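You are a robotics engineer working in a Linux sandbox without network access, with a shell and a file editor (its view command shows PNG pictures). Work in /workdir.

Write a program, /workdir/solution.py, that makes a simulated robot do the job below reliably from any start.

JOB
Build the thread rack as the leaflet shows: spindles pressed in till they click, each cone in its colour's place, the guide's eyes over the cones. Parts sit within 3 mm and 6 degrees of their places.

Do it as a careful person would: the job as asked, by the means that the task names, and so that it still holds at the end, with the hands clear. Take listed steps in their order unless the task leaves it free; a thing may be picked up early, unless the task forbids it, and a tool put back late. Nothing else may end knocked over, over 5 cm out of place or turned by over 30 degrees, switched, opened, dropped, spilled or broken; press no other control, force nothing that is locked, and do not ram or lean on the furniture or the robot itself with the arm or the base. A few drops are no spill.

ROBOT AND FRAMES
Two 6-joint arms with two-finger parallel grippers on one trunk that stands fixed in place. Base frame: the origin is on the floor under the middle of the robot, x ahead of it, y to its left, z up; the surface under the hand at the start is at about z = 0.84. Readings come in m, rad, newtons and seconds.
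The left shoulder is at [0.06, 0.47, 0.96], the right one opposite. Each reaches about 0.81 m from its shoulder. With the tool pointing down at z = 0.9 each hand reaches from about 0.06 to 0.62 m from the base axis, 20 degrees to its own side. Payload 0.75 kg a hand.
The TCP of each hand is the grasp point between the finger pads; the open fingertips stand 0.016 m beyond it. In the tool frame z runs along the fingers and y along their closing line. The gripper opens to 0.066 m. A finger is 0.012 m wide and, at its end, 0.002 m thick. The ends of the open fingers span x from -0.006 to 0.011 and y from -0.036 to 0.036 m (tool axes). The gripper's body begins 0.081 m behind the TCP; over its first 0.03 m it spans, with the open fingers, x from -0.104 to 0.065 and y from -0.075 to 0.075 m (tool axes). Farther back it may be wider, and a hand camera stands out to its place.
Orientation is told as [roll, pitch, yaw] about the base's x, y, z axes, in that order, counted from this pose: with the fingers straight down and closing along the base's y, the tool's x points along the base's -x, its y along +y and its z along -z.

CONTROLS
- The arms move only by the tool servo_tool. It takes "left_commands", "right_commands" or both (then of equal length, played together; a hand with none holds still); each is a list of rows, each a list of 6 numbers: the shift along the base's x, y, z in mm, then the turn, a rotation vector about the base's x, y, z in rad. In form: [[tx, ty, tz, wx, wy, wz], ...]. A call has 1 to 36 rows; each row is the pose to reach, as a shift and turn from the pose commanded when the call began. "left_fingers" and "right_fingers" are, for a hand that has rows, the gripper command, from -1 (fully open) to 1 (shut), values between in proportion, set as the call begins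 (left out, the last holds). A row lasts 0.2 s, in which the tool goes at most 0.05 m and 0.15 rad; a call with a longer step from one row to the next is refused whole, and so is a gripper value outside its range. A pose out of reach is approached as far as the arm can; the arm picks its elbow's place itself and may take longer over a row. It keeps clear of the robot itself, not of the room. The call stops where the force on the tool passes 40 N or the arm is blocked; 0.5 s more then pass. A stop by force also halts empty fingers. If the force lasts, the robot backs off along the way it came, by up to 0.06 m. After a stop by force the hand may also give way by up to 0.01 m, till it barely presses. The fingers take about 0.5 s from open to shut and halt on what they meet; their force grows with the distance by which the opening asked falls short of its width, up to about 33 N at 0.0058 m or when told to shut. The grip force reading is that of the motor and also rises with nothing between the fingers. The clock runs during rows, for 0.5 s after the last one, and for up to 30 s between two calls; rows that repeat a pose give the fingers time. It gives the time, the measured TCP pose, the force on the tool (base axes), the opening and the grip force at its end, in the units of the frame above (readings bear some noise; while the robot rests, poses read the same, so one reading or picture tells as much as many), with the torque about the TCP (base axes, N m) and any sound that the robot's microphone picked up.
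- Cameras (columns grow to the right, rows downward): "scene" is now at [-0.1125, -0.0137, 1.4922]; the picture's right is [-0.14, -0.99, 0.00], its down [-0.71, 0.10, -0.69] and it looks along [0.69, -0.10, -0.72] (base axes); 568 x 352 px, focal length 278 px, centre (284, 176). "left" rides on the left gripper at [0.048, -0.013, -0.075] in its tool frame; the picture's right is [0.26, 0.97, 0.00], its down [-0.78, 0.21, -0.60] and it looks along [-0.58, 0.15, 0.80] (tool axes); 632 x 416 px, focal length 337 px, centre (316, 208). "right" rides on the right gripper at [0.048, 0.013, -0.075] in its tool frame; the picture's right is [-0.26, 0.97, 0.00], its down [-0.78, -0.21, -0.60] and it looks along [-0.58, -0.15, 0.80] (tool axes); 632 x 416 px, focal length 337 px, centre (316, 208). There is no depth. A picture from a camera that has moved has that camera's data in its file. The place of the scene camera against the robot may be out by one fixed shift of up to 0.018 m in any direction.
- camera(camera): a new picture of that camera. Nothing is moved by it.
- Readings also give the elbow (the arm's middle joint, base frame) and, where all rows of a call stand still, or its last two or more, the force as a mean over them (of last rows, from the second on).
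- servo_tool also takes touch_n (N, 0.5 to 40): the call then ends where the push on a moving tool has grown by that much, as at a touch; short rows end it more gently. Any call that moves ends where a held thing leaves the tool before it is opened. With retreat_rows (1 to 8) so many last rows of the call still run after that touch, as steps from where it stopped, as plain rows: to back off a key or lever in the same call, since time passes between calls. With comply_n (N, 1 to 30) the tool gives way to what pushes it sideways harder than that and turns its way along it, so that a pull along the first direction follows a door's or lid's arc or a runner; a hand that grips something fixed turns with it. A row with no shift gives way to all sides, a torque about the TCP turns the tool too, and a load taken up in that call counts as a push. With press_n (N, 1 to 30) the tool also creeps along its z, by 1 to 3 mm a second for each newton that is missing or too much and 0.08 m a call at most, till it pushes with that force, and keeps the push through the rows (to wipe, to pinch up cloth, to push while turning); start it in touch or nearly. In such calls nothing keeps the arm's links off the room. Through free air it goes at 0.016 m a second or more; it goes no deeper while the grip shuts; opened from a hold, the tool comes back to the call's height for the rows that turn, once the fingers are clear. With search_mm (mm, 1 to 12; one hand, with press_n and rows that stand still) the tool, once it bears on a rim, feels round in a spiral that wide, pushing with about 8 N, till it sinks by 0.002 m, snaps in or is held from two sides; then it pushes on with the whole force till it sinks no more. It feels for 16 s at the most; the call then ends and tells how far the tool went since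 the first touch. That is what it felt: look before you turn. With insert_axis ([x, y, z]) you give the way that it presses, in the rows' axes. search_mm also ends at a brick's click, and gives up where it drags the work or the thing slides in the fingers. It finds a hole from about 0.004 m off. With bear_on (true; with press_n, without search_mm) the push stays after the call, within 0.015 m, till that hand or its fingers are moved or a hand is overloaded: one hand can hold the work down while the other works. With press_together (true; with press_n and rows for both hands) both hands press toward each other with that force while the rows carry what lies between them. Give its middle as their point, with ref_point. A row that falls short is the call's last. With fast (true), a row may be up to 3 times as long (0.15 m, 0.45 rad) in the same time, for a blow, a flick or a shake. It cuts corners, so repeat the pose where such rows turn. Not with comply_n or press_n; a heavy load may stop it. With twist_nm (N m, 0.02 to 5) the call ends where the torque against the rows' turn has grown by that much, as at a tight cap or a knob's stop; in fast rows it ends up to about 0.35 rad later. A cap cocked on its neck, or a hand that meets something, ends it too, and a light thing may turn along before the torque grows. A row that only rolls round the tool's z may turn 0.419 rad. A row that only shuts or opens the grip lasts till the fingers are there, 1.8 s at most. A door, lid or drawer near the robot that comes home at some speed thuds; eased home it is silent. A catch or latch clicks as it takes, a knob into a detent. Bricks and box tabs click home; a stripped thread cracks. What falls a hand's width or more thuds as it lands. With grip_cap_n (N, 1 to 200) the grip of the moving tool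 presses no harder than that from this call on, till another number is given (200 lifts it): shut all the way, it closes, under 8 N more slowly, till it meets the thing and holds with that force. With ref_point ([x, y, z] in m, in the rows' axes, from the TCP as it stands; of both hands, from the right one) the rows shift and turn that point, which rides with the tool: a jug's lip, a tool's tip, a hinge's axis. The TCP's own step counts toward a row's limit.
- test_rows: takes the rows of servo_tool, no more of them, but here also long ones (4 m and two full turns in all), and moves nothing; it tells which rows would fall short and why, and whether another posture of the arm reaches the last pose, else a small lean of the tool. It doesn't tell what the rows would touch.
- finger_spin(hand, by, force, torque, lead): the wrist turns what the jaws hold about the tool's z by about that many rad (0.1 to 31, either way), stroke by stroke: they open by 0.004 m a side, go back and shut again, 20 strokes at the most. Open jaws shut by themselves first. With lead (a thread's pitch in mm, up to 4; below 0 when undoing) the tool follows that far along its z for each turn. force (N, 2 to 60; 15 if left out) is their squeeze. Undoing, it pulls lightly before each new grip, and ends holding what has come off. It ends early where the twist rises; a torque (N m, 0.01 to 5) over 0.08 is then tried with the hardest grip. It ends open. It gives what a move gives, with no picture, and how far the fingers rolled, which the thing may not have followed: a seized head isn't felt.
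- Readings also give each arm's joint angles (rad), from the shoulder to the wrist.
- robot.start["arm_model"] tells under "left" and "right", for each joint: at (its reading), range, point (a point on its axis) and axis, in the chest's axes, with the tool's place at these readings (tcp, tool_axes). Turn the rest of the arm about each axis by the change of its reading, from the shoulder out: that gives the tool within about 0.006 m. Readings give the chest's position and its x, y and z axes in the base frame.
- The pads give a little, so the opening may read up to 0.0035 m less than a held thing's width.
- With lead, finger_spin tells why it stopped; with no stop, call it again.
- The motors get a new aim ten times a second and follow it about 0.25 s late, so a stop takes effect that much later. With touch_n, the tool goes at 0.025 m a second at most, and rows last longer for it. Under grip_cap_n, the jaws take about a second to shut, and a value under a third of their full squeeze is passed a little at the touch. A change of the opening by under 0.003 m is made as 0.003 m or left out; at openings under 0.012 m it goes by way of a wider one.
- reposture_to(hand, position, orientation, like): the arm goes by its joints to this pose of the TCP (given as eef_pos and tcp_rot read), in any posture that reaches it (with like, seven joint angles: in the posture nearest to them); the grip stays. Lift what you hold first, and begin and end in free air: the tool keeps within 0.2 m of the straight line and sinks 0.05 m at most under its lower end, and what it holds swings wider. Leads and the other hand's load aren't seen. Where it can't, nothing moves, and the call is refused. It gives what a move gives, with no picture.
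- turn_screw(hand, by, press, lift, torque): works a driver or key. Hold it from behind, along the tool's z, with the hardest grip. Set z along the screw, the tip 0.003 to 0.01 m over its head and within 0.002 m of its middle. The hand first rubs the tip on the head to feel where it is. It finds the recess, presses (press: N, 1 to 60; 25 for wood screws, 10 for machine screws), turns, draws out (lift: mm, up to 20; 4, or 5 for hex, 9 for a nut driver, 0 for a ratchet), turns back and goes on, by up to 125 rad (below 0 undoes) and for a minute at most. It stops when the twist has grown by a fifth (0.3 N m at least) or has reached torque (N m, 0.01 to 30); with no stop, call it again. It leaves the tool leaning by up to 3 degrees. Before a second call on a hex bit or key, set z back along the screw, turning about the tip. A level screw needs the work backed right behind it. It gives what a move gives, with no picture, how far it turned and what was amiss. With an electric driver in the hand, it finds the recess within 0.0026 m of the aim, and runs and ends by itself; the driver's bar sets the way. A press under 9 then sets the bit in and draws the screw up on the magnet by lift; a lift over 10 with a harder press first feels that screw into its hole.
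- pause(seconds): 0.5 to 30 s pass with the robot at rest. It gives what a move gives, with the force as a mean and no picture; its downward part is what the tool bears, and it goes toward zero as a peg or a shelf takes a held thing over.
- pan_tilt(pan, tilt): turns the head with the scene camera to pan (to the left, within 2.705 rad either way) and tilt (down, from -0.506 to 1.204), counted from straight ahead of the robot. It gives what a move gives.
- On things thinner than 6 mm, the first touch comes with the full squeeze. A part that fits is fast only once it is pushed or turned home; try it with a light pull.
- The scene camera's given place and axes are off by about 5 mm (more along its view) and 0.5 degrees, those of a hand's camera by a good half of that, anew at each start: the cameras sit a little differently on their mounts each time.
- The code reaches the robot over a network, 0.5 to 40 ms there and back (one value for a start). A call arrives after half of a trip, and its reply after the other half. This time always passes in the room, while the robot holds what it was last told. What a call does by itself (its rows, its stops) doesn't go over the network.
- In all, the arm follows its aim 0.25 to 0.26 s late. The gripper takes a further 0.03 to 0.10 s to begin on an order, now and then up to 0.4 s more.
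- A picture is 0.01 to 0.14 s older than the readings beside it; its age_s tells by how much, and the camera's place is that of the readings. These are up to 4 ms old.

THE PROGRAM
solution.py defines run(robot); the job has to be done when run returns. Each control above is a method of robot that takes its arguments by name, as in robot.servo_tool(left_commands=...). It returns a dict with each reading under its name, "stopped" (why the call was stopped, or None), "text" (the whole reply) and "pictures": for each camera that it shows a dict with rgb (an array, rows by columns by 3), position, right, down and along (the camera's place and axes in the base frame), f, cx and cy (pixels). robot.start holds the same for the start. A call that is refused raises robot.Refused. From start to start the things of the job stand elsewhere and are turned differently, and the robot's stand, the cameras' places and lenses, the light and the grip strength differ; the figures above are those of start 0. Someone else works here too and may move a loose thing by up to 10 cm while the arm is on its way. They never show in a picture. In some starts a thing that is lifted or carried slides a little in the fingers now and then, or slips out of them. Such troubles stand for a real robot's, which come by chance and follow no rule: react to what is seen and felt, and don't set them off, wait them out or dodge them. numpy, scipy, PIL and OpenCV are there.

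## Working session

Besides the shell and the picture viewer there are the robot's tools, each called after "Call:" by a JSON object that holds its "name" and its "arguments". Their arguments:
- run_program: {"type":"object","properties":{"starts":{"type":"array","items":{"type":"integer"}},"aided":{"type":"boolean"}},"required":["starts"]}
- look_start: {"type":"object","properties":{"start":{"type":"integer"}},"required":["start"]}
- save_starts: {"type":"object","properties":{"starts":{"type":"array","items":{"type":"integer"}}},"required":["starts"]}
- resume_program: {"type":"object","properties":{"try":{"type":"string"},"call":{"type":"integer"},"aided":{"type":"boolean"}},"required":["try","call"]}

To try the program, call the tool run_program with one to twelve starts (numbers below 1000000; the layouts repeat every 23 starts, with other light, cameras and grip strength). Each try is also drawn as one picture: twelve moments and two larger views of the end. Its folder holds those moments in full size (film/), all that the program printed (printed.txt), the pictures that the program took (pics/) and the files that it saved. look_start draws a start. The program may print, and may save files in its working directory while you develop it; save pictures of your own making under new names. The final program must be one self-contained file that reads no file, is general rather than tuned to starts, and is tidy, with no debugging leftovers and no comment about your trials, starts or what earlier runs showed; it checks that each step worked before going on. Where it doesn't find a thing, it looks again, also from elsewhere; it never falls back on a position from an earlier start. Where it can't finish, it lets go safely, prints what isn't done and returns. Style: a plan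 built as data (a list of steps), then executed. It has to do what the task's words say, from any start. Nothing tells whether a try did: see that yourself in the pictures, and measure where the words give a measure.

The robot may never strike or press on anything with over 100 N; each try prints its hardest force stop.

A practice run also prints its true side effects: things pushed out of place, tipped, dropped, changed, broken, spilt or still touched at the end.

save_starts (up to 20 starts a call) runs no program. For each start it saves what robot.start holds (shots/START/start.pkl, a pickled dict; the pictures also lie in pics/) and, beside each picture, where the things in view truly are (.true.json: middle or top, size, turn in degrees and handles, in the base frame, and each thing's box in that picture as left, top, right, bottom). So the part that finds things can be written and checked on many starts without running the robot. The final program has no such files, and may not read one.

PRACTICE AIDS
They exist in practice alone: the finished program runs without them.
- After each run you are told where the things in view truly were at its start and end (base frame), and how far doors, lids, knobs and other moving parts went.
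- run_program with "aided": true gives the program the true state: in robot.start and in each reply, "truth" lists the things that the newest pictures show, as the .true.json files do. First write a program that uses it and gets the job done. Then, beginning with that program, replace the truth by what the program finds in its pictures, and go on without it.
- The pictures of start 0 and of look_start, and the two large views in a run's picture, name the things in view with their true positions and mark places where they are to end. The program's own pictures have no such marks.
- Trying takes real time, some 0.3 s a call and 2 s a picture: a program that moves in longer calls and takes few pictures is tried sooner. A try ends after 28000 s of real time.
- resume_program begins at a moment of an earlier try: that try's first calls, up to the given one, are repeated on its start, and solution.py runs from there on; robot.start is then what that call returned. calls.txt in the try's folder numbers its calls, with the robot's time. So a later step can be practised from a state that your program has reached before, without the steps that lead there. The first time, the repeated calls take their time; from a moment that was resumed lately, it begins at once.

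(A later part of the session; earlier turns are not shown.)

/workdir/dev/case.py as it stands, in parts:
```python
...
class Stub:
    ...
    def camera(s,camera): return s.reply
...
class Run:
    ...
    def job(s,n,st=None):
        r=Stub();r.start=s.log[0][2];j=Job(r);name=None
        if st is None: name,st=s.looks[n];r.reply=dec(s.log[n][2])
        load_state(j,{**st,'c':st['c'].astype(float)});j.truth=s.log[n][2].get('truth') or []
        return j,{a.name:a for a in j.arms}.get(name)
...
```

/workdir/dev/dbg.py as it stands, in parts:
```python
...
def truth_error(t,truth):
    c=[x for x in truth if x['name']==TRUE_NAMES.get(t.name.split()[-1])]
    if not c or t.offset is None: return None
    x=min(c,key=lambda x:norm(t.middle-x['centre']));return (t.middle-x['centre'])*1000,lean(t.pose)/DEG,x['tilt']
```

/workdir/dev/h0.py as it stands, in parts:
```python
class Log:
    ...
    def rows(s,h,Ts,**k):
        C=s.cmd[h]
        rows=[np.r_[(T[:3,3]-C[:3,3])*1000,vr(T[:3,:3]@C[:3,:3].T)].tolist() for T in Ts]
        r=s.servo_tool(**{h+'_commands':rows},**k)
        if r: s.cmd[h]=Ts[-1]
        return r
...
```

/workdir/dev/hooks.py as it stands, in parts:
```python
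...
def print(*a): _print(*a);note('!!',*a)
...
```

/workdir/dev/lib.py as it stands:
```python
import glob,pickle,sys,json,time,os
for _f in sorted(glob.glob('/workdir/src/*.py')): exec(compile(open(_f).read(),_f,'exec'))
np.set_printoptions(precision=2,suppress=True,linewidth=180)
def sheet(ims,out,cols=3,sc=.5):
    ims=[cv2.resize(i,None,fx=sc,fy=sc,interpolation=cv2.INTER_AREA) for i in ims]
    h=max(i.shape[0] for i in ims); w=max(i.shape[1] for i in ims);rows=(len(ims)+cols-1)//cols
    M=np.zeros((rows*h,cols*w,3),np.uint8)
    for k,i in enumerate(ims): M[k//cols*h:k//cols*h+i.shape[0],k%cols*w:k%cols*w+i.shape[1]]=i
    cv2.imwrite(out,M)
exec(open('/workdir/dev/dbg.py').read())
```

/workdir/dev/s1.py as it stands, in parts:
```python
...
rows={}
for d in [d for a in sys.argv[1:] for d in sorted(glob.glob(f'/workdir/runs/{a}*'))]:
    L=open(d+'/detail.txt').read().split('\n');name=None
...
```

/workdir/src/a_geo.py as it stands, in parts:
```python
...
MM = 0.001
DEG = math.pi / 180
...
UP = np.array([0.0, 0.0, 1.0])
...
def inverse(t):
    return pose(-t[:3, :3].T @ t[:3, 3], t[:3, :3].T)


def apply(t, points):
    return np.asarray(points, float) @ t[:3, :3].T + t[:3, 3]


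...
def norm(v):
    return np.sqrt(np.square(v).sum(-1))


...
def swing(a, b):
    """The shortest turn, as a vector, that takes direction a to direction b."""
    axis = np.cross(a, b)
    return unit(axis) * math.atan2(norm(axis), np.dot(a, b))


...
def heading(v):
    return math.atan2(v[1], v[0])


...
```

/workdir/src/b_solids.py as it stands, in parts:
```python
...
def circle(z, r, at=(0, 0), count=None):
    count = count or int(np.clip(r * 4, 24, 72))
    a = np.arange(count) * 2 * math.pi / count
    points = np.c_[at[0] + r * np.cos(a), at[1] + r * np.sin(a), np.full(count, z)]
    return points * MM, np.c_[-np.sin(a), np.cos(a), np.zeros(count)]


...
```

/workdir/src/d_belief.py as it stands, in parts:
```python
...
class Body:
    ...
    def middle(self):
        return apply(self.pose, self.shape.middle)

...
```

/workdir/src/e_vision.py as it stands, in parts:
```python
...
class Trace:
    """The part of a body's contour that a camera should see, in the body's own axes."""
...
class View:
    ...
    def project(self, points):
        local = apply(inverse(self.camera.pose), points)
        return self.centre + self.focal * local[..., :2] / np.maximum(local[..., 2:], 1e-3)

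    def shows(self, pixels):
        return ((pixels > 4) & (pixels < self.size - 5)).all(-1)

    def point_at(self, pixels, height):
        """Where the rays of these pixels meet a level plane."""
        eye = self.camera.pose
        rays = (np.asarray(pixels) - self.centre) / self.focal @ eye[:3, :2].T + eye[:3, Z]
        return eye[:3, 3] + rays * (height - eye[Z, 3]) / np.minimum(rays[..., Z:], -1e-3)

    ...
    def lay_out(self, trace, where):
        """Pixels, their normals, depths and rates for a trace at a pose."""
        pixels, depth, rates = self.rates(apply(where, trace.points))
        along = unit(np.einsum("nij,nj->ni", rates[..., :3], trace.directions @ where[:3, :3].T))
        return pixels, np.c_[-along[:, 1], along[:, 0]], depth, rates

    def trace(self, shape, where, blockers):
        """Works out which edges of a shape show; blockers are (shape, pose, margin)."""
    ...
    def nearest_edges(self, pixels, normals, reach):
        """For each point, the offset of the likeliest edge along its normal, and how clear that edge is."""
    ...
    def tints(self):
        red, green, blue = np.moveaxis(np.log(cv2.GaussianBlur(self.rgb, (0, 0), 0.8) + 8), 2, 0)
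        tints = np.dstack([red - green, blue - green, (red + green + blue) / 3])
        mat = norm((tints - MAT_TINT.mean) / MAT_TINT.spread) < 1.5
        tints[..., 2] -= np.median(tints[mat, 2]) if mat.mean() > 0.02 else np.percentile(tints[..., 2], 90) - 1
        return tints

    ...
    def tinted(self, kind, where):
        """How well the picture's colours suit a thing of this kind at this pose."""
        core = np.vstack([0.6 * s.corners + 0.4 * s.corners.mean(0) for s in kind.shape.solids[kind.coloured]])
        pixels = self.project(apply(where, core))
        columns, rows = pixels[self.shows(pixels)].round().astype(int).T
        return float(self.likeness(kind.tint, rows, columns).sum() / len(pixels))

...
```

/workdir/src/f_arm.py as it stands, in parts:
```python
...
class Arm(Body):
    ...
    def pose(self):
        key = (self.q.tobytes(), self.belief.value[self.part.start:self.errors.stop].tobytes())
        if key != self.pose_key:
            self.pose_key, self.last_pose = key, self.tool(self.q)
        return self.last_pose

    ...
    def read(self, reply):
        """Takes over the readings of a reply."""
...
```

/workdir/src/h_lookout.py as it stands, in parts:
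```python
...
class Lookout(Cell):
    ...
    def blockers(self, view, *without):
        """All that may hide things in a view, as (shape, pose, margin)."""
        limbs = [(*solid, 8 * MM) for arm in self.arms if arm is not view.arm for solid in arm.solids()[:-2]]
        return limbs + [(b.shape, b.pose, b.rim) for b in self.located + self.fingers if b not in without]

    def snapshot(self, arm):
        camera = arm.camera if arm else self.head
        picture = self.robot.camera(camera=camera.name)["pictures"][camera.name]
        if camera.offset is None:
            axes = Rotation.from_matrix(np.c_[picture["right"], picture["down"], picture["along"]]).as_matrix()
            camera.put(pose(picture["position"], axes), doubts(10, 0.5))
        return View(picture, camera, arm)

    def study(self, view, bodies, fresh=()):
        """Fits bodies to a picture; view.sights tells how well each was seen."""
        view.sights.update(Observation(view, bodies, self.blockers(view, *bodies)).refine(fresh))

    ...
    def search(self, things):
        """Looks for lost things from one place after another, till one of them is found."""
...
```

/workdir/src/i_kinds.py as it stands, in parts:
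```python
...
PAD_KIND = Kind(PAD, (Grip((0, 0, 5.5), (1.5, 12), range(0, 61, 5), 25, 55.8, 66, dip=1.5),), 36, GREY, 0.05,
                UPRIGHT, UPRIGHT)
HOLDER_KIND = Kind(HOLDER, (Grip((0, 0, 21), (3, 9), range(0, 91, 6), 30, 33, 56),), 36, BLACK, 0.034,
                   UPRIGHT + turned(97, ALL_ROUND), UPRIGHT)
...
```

```bash
cd /workdir/dev; export OMP_NUM_THREADS=1 OPENBLAS_NUM_THREADS=1; grep -A22 "^def overlay" dbg.py | head -12; cat > /tmp/a.py <<'E'
exec(open('/workdir/dev/case.py').read())
R=Run('030_start37');ims=[]
for n in (333,334):
    j,arm=R.job(n);a=[a for a in j.arms if a.held][0];t=a.held
    print(n,'before',truth_error(t,j.truth),(j.base.middle-[x for x in j.truth if 'base' in x['name']][0]['centre'])*1000, 'in tool',(inverse(a.pose)@t.pose)[:3,3]*1000)
    v=j.snapshot(arm);j.study(v,j.placed+j.fingers)
    print('after',truth_error(t,j.truth),v.sights[t],'in tool',(inverse(a.pose)@t.pose)[:3,3]*1000,swing(UP,t.pose[:3,2])/DEG)
    print([x for x in j.truth if 'pad' in x['name'] and x['centre'][2]>.9])
    px=v.project(t.middle[None])[0];r=110 if n==333 else 55;S=4 if n==333 else 8
    im=cv2.getRectSubPix(v.rgb,(2*r,2*r),tuple(px));im=cv2.resize(im,None,fx=S,fy=S,interpolation=cv2.INTER_CUBIC)[...,::-1].clip(0,255).astype(np.uint8).copy()
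    tr=v.trace(t.shape,t.pose,j.blockers(v,t))
    for p in v.lay_out(tr,t.pose)[0]: cv2.circle(im,tuple(((p-px+r)*S).round().astype(int)),1,(0,255,0),-1)
    ims.append(im)
cv2.imwrite('/tmp/m.png',np.hstack(ims))
E
python3 /tmp/a.py
```

```text
def overlay(cell,view,sc=2):
    im=cv2.resize((255*(view.rgb[...,::-1]/255)**.8).astype(np.uint8),None,fx=sc,fy=sc,interpolation=cv2.INTER_CUBIC)
    bodies=cell.placed+([f for a in cell.arms for f in a.fingers.values()] if view.arm else [])
    placed=[(b,(b.shape,b.pose,b.rim)) for b in bodies]
    for b in bodies:
        tr=view.trace(b.shape,b.pose,cell.blockers(view,b))
        if not len(tr.points): continue
        uv=view.project(apply(b.pose,tr.points));s=view.sights.get(b,(0,0))
        c=(0,255,0) if s[0]>.3 else (0,0,255)
        for p in uv: im[int(round(p[1]*sc+(sc-1)/2)):,int(round(p[0]*sc+(sc-1)/2)):][:sc//2+1,:sc//2+1]=c
        if len(uv)>10: cv2.putText(im,'%d/%d'%(s[0]*100,s[1]),tuple((uv.min(0)*sc).astype(int)),0,.25*sc,(255,0,255),1,cv2.LINE_AA)
    return im
333 before (array([ 0.39,  4.66, -2.57]), 0.29274799605758683, 2) [-0.15  5.24 -0.14] in tool [-1.66  0.43 18.18]
after (array([-0.03,  4.52, -2.67]), 0.3098024440261184, 2) (0.6756405715081097, 96) in tool [-1.68  0.45 18.2 ] [-0.3  -0.05  0.  ]
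[{'name': 'cone pad', 'centre': [0.552, 0.044, 0.974], 'size': [0.056, 0.056, 0.009], 'yaw': 149.0, 'tilt': 2, 'foot_top_z': [0.968, 0.98]}]
334 before (array([-1.03,  4.52, -2.67]), 0.30980243937679547, 2) [-0.1   5.14 -0.14] in tool [-1.68  0.45 18.2 ]
after (array([-1.71,  8.61, -2.08]), 1.965404419414227, 2) (0.8148200596701942, 105) in tool [-4.88 -0.42 15.31] [ 1.97  0.04 -0.  ]
[{'name': 'cone pad', 'centre': [0.553, 0.044, 0.974], 'size': [0.056, 0.056, 0.009], 'yaw': 149.0, 'tilt': 2, 'foot_top_z': [0.968, 0.98]}]
```

View /tmp/m.png

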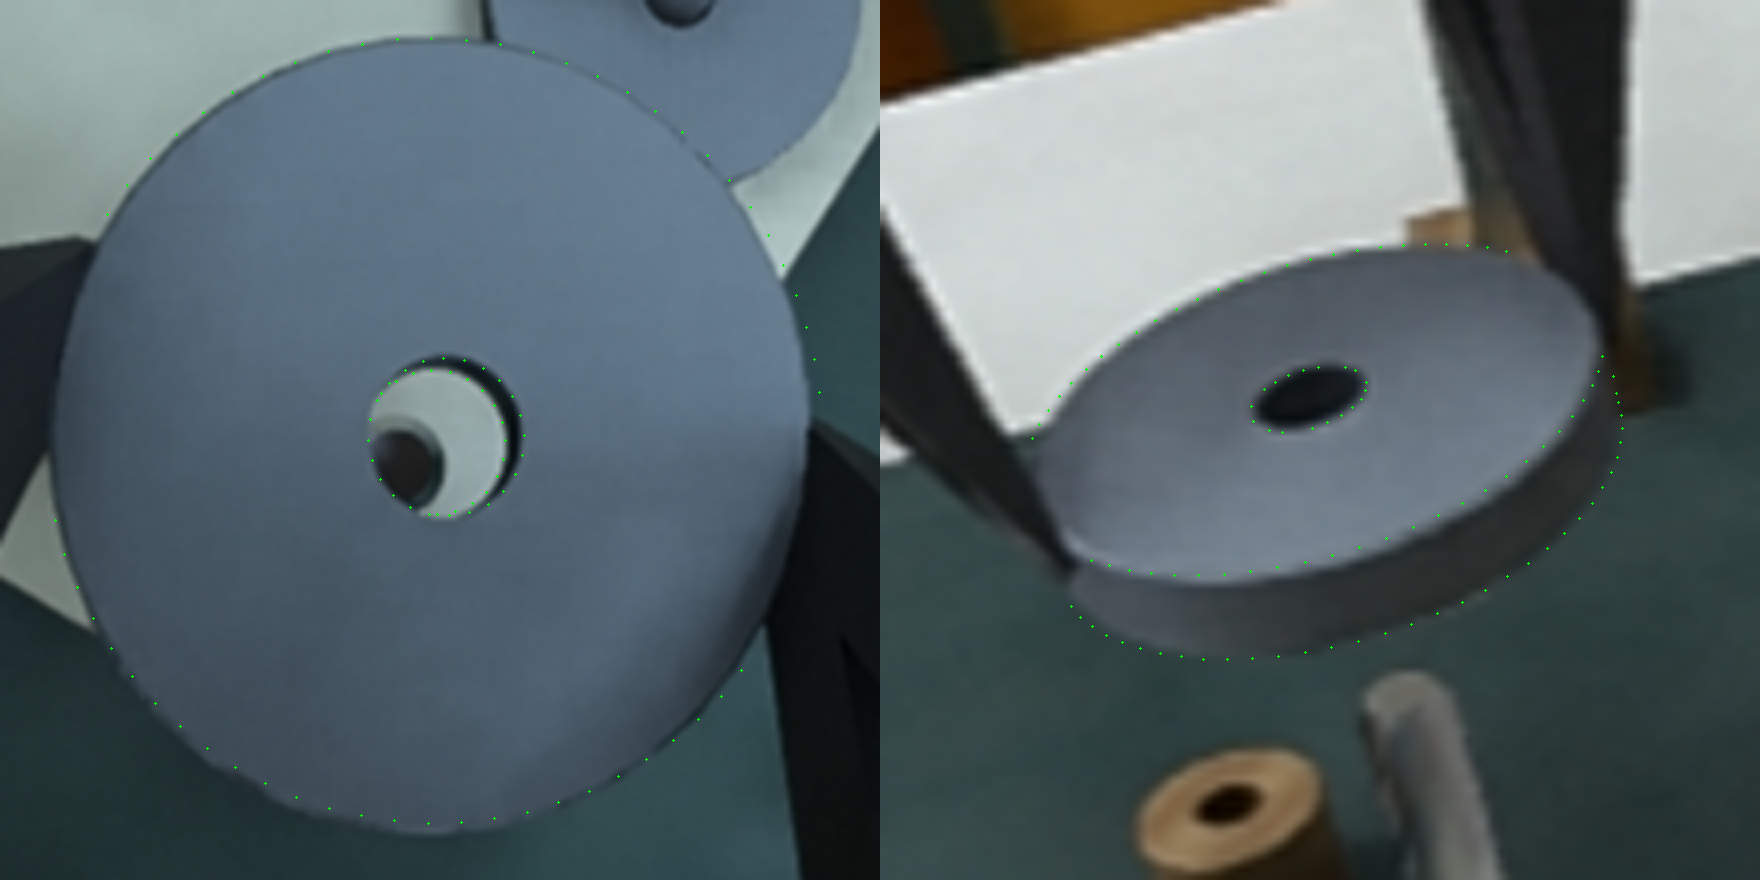

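```bash
cd /workdir/dev; export OMP_NUM_THREADS=1 OPENBLAS_NUM_THREADS=1; cat > /tmp/a.py <<'E'
exec(open('/workdir/dev/case.py').read())
import re
ang=np.arange(0,360,15)*DEG;rows=[]
for name in ('030_start37','030_start45','030_start40','030_start31','030_start35'):
    R=Run(name);L=open(R.d+'/detail.txt').read().split('\n')
    for n in sorted(R.looks):
        nm,st=R.looks[n]
        if not nm or n>=len(R.log): continue
        a=st['a'][0 if nm=='left' else 1]
        if a[3] is None or not 6<=a[3]<=8: continue
        j,arm=R.job(n);t=arm.held
        if t.name!='pad' or t.middle[2]<.95: continue
        v=j.snapshot(arm)
        y=inverse(t.pose)[:3,:3]@arm.pose[:3,1];a0=heading(y)
        P=np.c_[27.9*np.cos(ang+a0),27.9*np.sin(ang+a0),ang*0+9]*MM;D=np.c_[-np.sin(ang+a0),np.cos(ang+a0),ang*0]
        px,nr,dep,_=v.lay_out(Trace(P,D,None),t.pose);off,cl=v.nearest_edges(px,nr,3)
        q=apply(inverse(t.pose),v.point_at(px+nr*off[:,None],apply(t.pose,P)[:,2:]))
        r=norm(q[:,:2])*1000-27.9;ok=(cl>.3)&v.shows(px)
        A=np.c_[ang*0+1,np.cos(ang),np.sin(ang),np.cos(2*ang),np.sin(2*ang),np.cos(4*ang)]
        w=ok*1.
        for _ in range(4):
            c=np.linalg.lstsq(A*w[:,None],r*w,rcond=None)[0];w=ok/np.sqrt(1+((r-A@c)/.25)**2)
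        b=[x for x in j.truth if 'base' in x['name']];e=truth_error(t,j.truth)
        if not b or e is None: continue
        rel=e[0]-(j.base.middle-b[0]['centre'])*1000
        rows.append(np.where(ok,r-A[:,1:3]@c[1:3],np.nan))
        if len(rows)%2: print(name[-2:],n,'w%.1f'%(arm.width*1000),'r0 %.2f c2 %.2f s2 %.2f c4 %.2f'%tuple(c[[0,3,4,5]]),'dz %.1f'%rel[2])
print(np.nanmedian(rows,0))
E
python3 /tmp/a.py
```

```text
37 225 w51.8 r0 -0.39 c2 -0.67 s2 -0.04 c4 -0.09 dz -1.4
37 333 w51.8 r0 -0.23 c2 -0.45 s2 -0.08 c4 -0.16 dz -2.4
45 177 w51.6 r0 -0.57 c2 -1.30 s2 -0.01 c4 0.18 dz -0.9
45 308 w53.1 r0 -0.11 c2 -0.28 s2 -0.03 c4 -0.03 dz -1.9
40 212 w51.5 r0 -0.26 c2 -0.55 s2 -0.06 c4 -0.03 dz -0.6
40 303 w52.8 r0 1.02 c2 -0.43 s2 -1.87 c4 -1.43 dz -1.8
40 369 w51.5 r0 -0.74 c2 0.77 s2 -0.68 c4 -0.61 dz -0.8
31 271 w52.1 r0 -0.40 c2 -0.61 s2 0.03 c4 -0.08 dz 0.0
35 183 w50.9 r0 -0.47 c2 -0.62 s2 -0.10 c4 -0.04 dz -1.2
35 305 w52.0 r0 -0.36 c2 -0.67 s2 0.06 c4 -0.01 dz 0.3
[-1.09 -0.67 -0.46 -0.31 -0.09  0.15  0.22  0.19 -0.06 -0.2  -0.39 -0.32 -0.99 -0.56 -0.56 -0.31 -0.07  0.21  0.29  0.2  -0.08 -0.28 -0.44 -0.61]
```

```bash
cd /workdir; cat > lk.py <<'E'
#!/usr/bin/env python3
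"""lk.py run from_regex count names : condensed detail"""
import sys,re,glob
L=open(glob.glob('/workdir/runs/'+sys.argv[1])[0]+'/detail.txt').read().split('\n')
i=next(k for k,l in enumerate(L) if re.search(sys.argv[2],l));n=0;names=sys.argv[4]
for l in L[i:]:
    if l.strip().startswith('step') and len(sys.argv)<6: continue
    if ' look ' in l: w=l.split();print(*w[:3:2],*re.findall(r'(?:%s)\d+/\d+(?:\[.*?\])?'%names,l),l[l.find('LOST'):].strip() if 'LOST' in l else '')
    else: print(l.strip()[:130])
    n+=1
    if n>=int(sys.argv[3]): break
E
chmod +x lk.py; ./lk.py 030_start41 '== call 322' 26 'pad|bas'; echo; ./lk.py 030_start38 'look' 24 'hol|boa'; grep -h "> enter" runs/030*/detail.txt | sed 's/.*rel \[//;s/\].*//' | awk '{printf "%d\n",$3}' | sort -n | uniq -c | tr '\n' ' '
```

```text
== call 322 t=626 pad right [ 0.2  0.4 -0.3]
#323 head bas83/158[2 2 0] pad50/46 pad90/46[2 1 0] pad50/45 
> plan_legs #323 1.8s pad L0/5(inf)
> plan_legs #323 1.8s pad L0/5(inf)
> plan_legs #323 3.0s pad L0/5(inf)
> plan_legs #323 6.3s pad L0/5(inf)
> plan_legs #323 6.0s pad L0/5(inf)
!! pad, middle: no hand can take the pad to its place
> recover #325 11.2s
#326 head bas83/162[2 2 0] pad52/48 pad90/48[2 1 0] pad62/28 
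> plan_legs #326 4.6s pad L0/5(inf)
> plan_legs #326 1.4s pad R35/5(3.6)
#329 right pad16/133 LOST: pad
> grasp #330 22.9s False pad w 66.0 F 0
> plan_legs #330 3.9s pad L0/5(inf)
> plan_legs #330 3.7s pad L0/5(inf)
> plan_legs #330 3.1s pad L0/5(inf)
> plan_legs #330 3.4s pad L0/5(inf)
!! pad, middle: no hand can take the pad to its place
> recover #332 8.4s
#333 head bas81/159[2 2 0] pad55/48 pad88/49[3 1 0] pad65/28 
> plan_legs #333 2.6s pad L0/5(inf)
> plan_legs #333 0.6s pad R35/5(2.6)
#335 right pad19/136 LOST: pad
> grasp #336 15.1s False pad w 66.0 F 0
> plan_legs #336 7.9s pad L0/5(inf)

#10 left boa65/65 LOST: blue cone pad holder
#12 left boa97/41 LOST: blue cone holder
#14 left boa91/46 hol93/123[1 1 0] hol59/15[2 1 0] LOST: blue cone holder
#16 right boa92/74 hol98/131[1 0 0] hol98/135[1 0 0] LOST: holder
#18 right boa96/51 LOST: holder
#20 right boa96/32 hol98/136[2 1 0] hol92/140[2 1 0] LOST: holder
#23 head boa92/180 hol97/46[2 1 0] hol91/40[2 1 0] LOST: holder
#25 right boa83/41 hol89/143[2 1 0] hol99/32[2 1 0] LOST: holder
#27 right boa81/39 hol98/18[2 1 0] hol94/139[2 1 0] LOST: holder
#29 left boa92/59 LOST: holder
#31 left boa64/58 hol93/30[2 2 0] LOST: holder
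#33 right boa95/56 hol95/137[2 1 0] hol94/77[2 2 0] LOST: holder
#35 right boa72/83 hol97/55[2 2 0] hol97/123[2 2 0] LOST: holder
#37 left boa88/32 LOST: holder
#39 left boa66/35 LOST: holder
#41 right boa92/47 hol98/32[1 2 0] LOST: holder
#43 right boa90/81 LOST: holder
> search #43 206.9s
== call 43 t=137 surveyed
#44 head boa93/176 hol96/46[1 2 0] hol91/40[1 2 0] LOST: holder
> plan_legs #44 1.8s spindle R45/36(1.1)
> plan_legs #44 1.1s spindle R40/36(1.3)
> plan_legs #44 1.7s spindle R55/54(4.3)
#50 right boa87/36 LOST: holder
      1 3       2 4       2 5      16 6      12 7       4 8       1 9       1 10       3 11       2 12       1 13       1 16       3 17       2 18       1 19       1 52       2 53       1 54       4 55      19 56      14 57       6 58       7 59       3 60       1 62       1 63       5 64      10 65       6 66       5 67       2 68       2 71       1 73 
```

```bash
cd /workdir; ./lk.py 030_start41 'look' 16 'pad|boa|hol'; python3 - <<'E'
import cv2,numpy as np
ims=[cv2.imread('runs/030_start41/o%04d.jpg'%n) for n in (10,323)]+[cv2.imread('runs/030_start38/o%04d.jpg'%n) for n in (23,33)]
o=[cv2.resize(i,(885,582),interpolation=cv2.INTER_AREA) for i in ims]
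cv2.imwrite('/tmp/m.png',np.vstack([np.hstack(o[:2]),np.hstack(o[2:])]))
E
```

```text
#11 left boa78/66 pad94/45[-1 -3 0] pad94/45[-1 -3 0] 
#13 left boa78/97 pad93/54[-1 1 0] pad93/55[-1 1 0] 
#15 left boa96/68 pad93/102[0 1 0] pad93/102[0 1 0] pad39/64 hol96/108[-1 0 0] hol98/91[-1 0 0] LOST: pad
#17 right boa82/51 pad19/90 hol97/56[1 2 0] hol97/127[1 2 0] hol95/103[1 2 0] LOST: pad
#19 right boa86/42 LOST: pad
#21 right boa95/34 hol99/46[2 2 0] hol97/136[2 1 0] LOST: pad
#25 head boa89/167 pad94/38[1 2 0] pad91/40[1 2 0] pad71/37 hol83/37[2 2 0] hol97/49[2 1 0] hol93/48[2 1 0] 
> search #25 28.2s
#27 right boa80/70 pad21/138 hol91/131[2 2 0] LOST: pad
#29 head boa89/167 pad94/38[2 2 0] pad91/40[2 2 0] pad71/35 hol87/38[2 2 0] hol97/49[2 1 0] hol95/48[2 1 0] 
> search #29 20.2s
#31 right boa69/76 pad21/137 hol87/130[2 2 0] hol99/27[2 1 0] LOST: pad
== call 31 t=94 surveyed
#32 head boa89/168 pad92/39[2 2 0] pad87/44[2 2 0] pad67/34 hol87/38[2 2 0] hol98/49[2 1 0] hol94/48[2 2 0] 
> plan_legs #32 0.9s spindle R45/36(1.0)
> plan_legs #32 0.9s spindle R40/36(1.4)[ WARN:0@0.008] global loadsave.cpp:275 findDecoder imread_('runs/030_start41/o0010.jpg'): can't open/read file: check file path/integrity
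Traceback (most recent call last):
  File "<stdin>", line 3, in <module>
cv2.error: OpenCV(4.12.0) /io/opencv/modules/imgproc/src/resize.cpp:4208: error: (-215:Assertion failed) !ssize.empty() in function 'resize'
```

View /tmp/m.png

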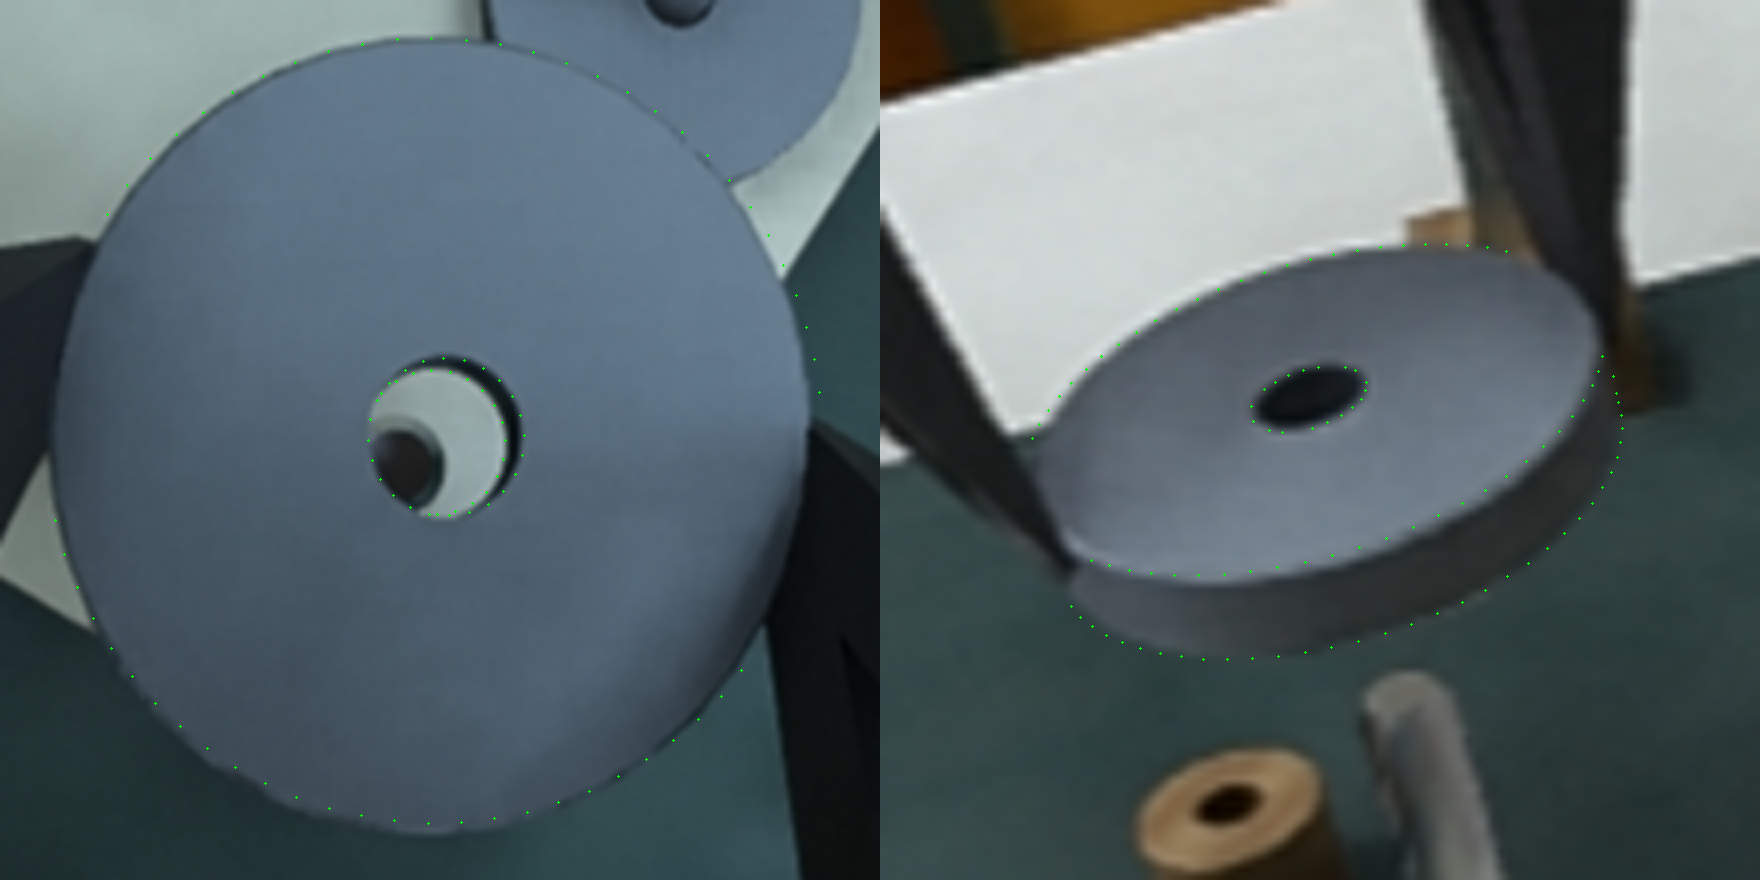

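```bash
cd /workdir; python3 - <<'E'
import cv2,numpy as np
ims=[cv2.imread('runs/030_start41/o%04d.jpg'%n) for n in (15,25)]+[cv2.imread('runs/030_start38/o%04d.jpg'%n) for n in (23,33)]
o=[cv2.resize(i,(760,500),interpolation=cv2.INTER_AREA) for i in ims]
cv2.imwrite('/tmp/m.png',np.vstack([np.hstack(o[:2]),np.hstack(o[2:])]))
E
```

```text
(no output)
```

View /tmp/m.png

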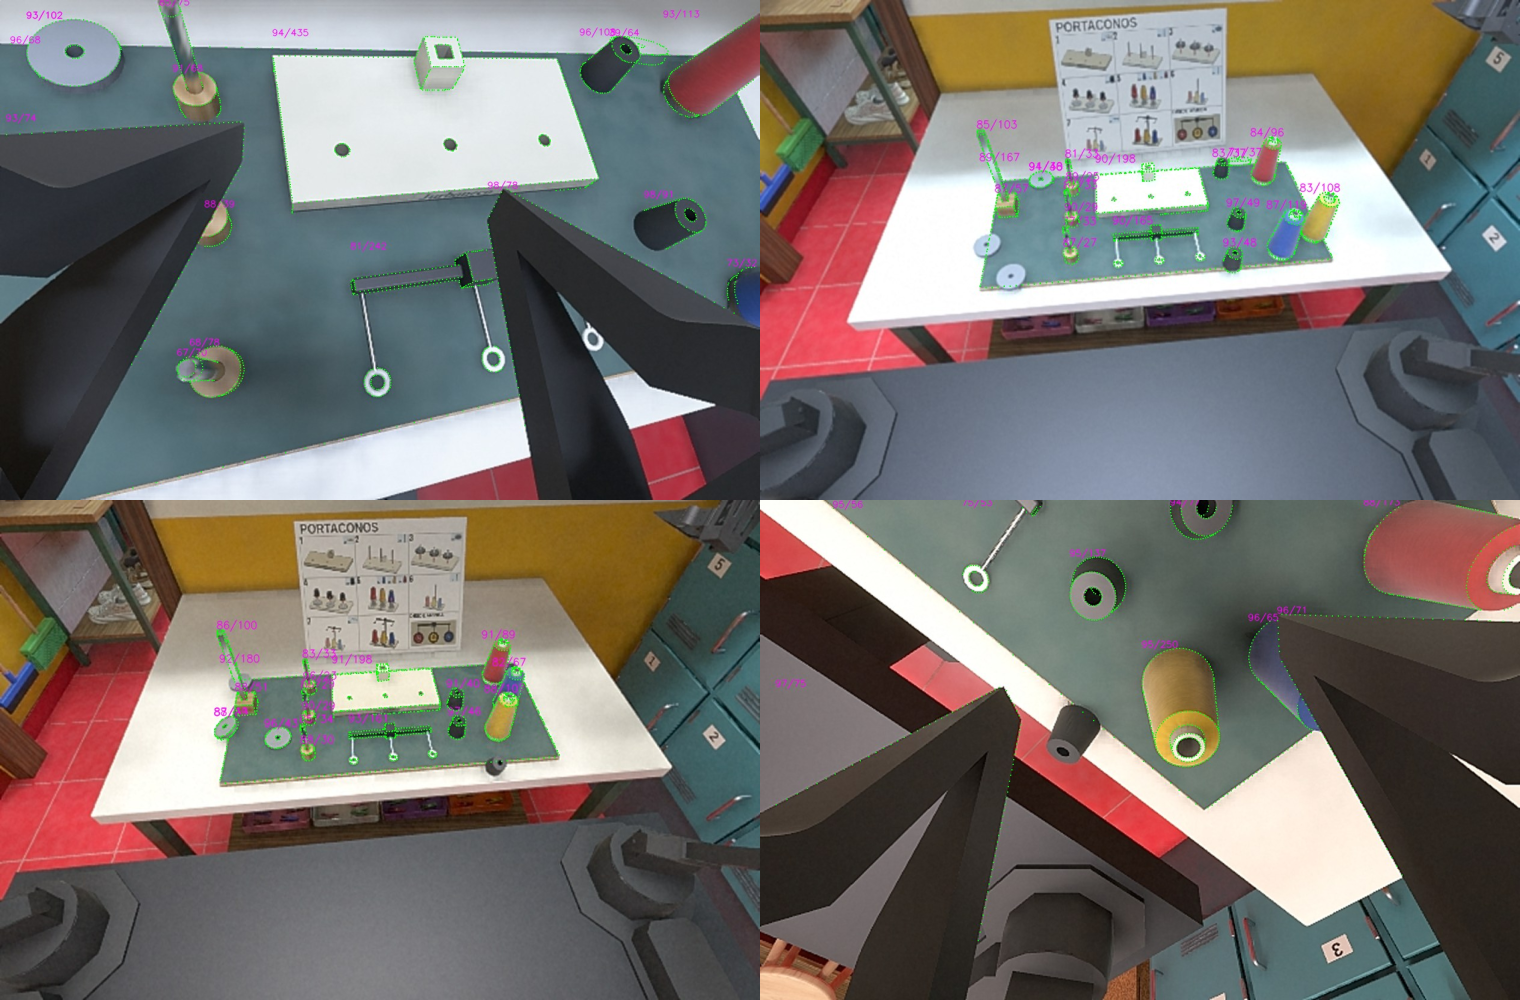

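```bash
cd /workdir/dev; export OMP_NUM_THREADS=1 OPENBLAS_NUM_THREADS=1; cat > v5.py <<'E'
exec(open('/workdir/dev/case.py').read())
# tints of truly placed pads/holders in survey pictures
out={'pad':[],'holder':[]}
for d in sorted(glob.glob('/workdir/runs/030*')+glob.glob('/workdir/runs/027*')):
    R=Run(d.split('/')[-1]);end=min(R.marks)
    for n in [n for n in sorted(R.looks) if n<=end+1][:7]+[end+1]:
        if n not in R.looks: continue
        j,arm=R.job(n);v=j.snapshot(arm);j.study(v,j.placed+(j.fingers if arm else []))
        b=[x for x in j.truth if 'board' in x['name']]
        if not b: continue
        sh=(j.board.pose[:3,3]-b[0]['centre'])*[1,1,0]
        for nm,k in (('pad',PAD_KIND),('holder',HOLDER_KIND)):
            for x in j.truth:
                if x['name']!='cone '+nm: continue
                w=pose(x['centre']+sh-k.shape.middle)
                if len(v.trace(k.shape,w,j.blockers(v,*[t for t in j.things if t.kind is k])).points)<.85*max(30,len(v.trace(k.shape,w,[]).points)) or not v.shows(v.project(apply(w,k.shape.corners))).all(): continue
                core=np.vstack([0.6*s.corners+0.4*s.corners.mean(0) for s in k.shape.solids]);c,r=v.project(apply(w,core)).round().astype(int).T
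                out[nm].append((R.name[-2:],n,v.camera.name[0],np.median(v.tints[r,c],0),v.tinted(k,w),x['tilt']))
pickle.dump(out,open('/tmp/tints.pkl','wb'))
for nm,o in out.items():
    for cam in ('s','lr'):
        T=np.array([x[3] for x in o if x[2] in cam]);print(nm,cam,len(T),'\n',np.percentile(T,[0,5,50,95,100],axis=0).T,'tinted',np.percentile([x[4] for x in o if x[2] in cam],[0,5,20,50]))
    print(*['%s#%d%s%s%.2f'%(a,b,c,d,e) for a,b,c,d,e,f in sorted(o,key=lambda x:x[4])[:10]],sep='\n')
E
timeout 570 python3 v5.py
```

```text
pad s 29 
 [[-0.1  -0.1  -0.07  0.02  0.03]
 [ 0.04  0.04  0.06  0.09  0.09]
 [ 0.26  0.34  0.58  0.83  0.85]] tinted [0.16 0.17 0.68 0.83]
pad lr 5 
 [[-0.1  -0.09 -0.07 -0.05 -0.05]
 [ 0.04  0.04  0.05  0.08  0.08]
 [ 0.02  0.08  0.34  0.53  0.55]] tinted [0.36 0.43 0.64 0.89]
35#22s[0.02 0.04 0.85]0.16
35#22s[0.02 0.04 0.85]0.16
35#29s[0.03 0.04 0.8 ]0.19
34#10l[-0.1   0.05  0.02]0.36
25#21s[-0.08  0.06  0.74]0.62
25#21s[-0.08  0.06  0.74]0.62
44#21s[-0.05  0.06  0.68]0.68
44#21s[-0.05  0.06  0.68]0.68
42#10l[-0.06  0.04  0.31]0.71
43#22s[-0.1   0.09  0.64]0.74
holder s 116 
 [[-0.15 -0.13 -0.08  0.01  0.04]
 [-0.03  0.01  0.05  0.1   0.11]
 [-0.77 -0.68 -0.56 -0.29  0.05]] tinted [0.21 0.46 0.57 0.71]
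holder lr 110 
 [[-0.19 -0.14 -0.05  0.    0.07]
 [-0.04 -0.01  0.08  0.13  0.15]
 [-0.92 -0.86  0.08  0.3   0.34]] tinted [0.02 0.05 0.1  0.16]
31#21r[-0.05  0.1   0.31]0.02
30#20r[-0.    0.02  0.28]0.03
31#21r[-0.05  0.1   0.3 ]0.03
38#20r[ 0.07 -0.01  0.31]0.04
34#20r[-0.14  0.14  0.29]0.05
38#16r[ 0.06 -0.02  0.29]0.05
38#20r[ 0.06 -0.01  0.28]0.05
25#16r[-0.06  0.08  0.34]0.05
41#21r[-0.06  0.15  0.33]0.06
25#20r[-0.08  0.08  0.12]0.06
```

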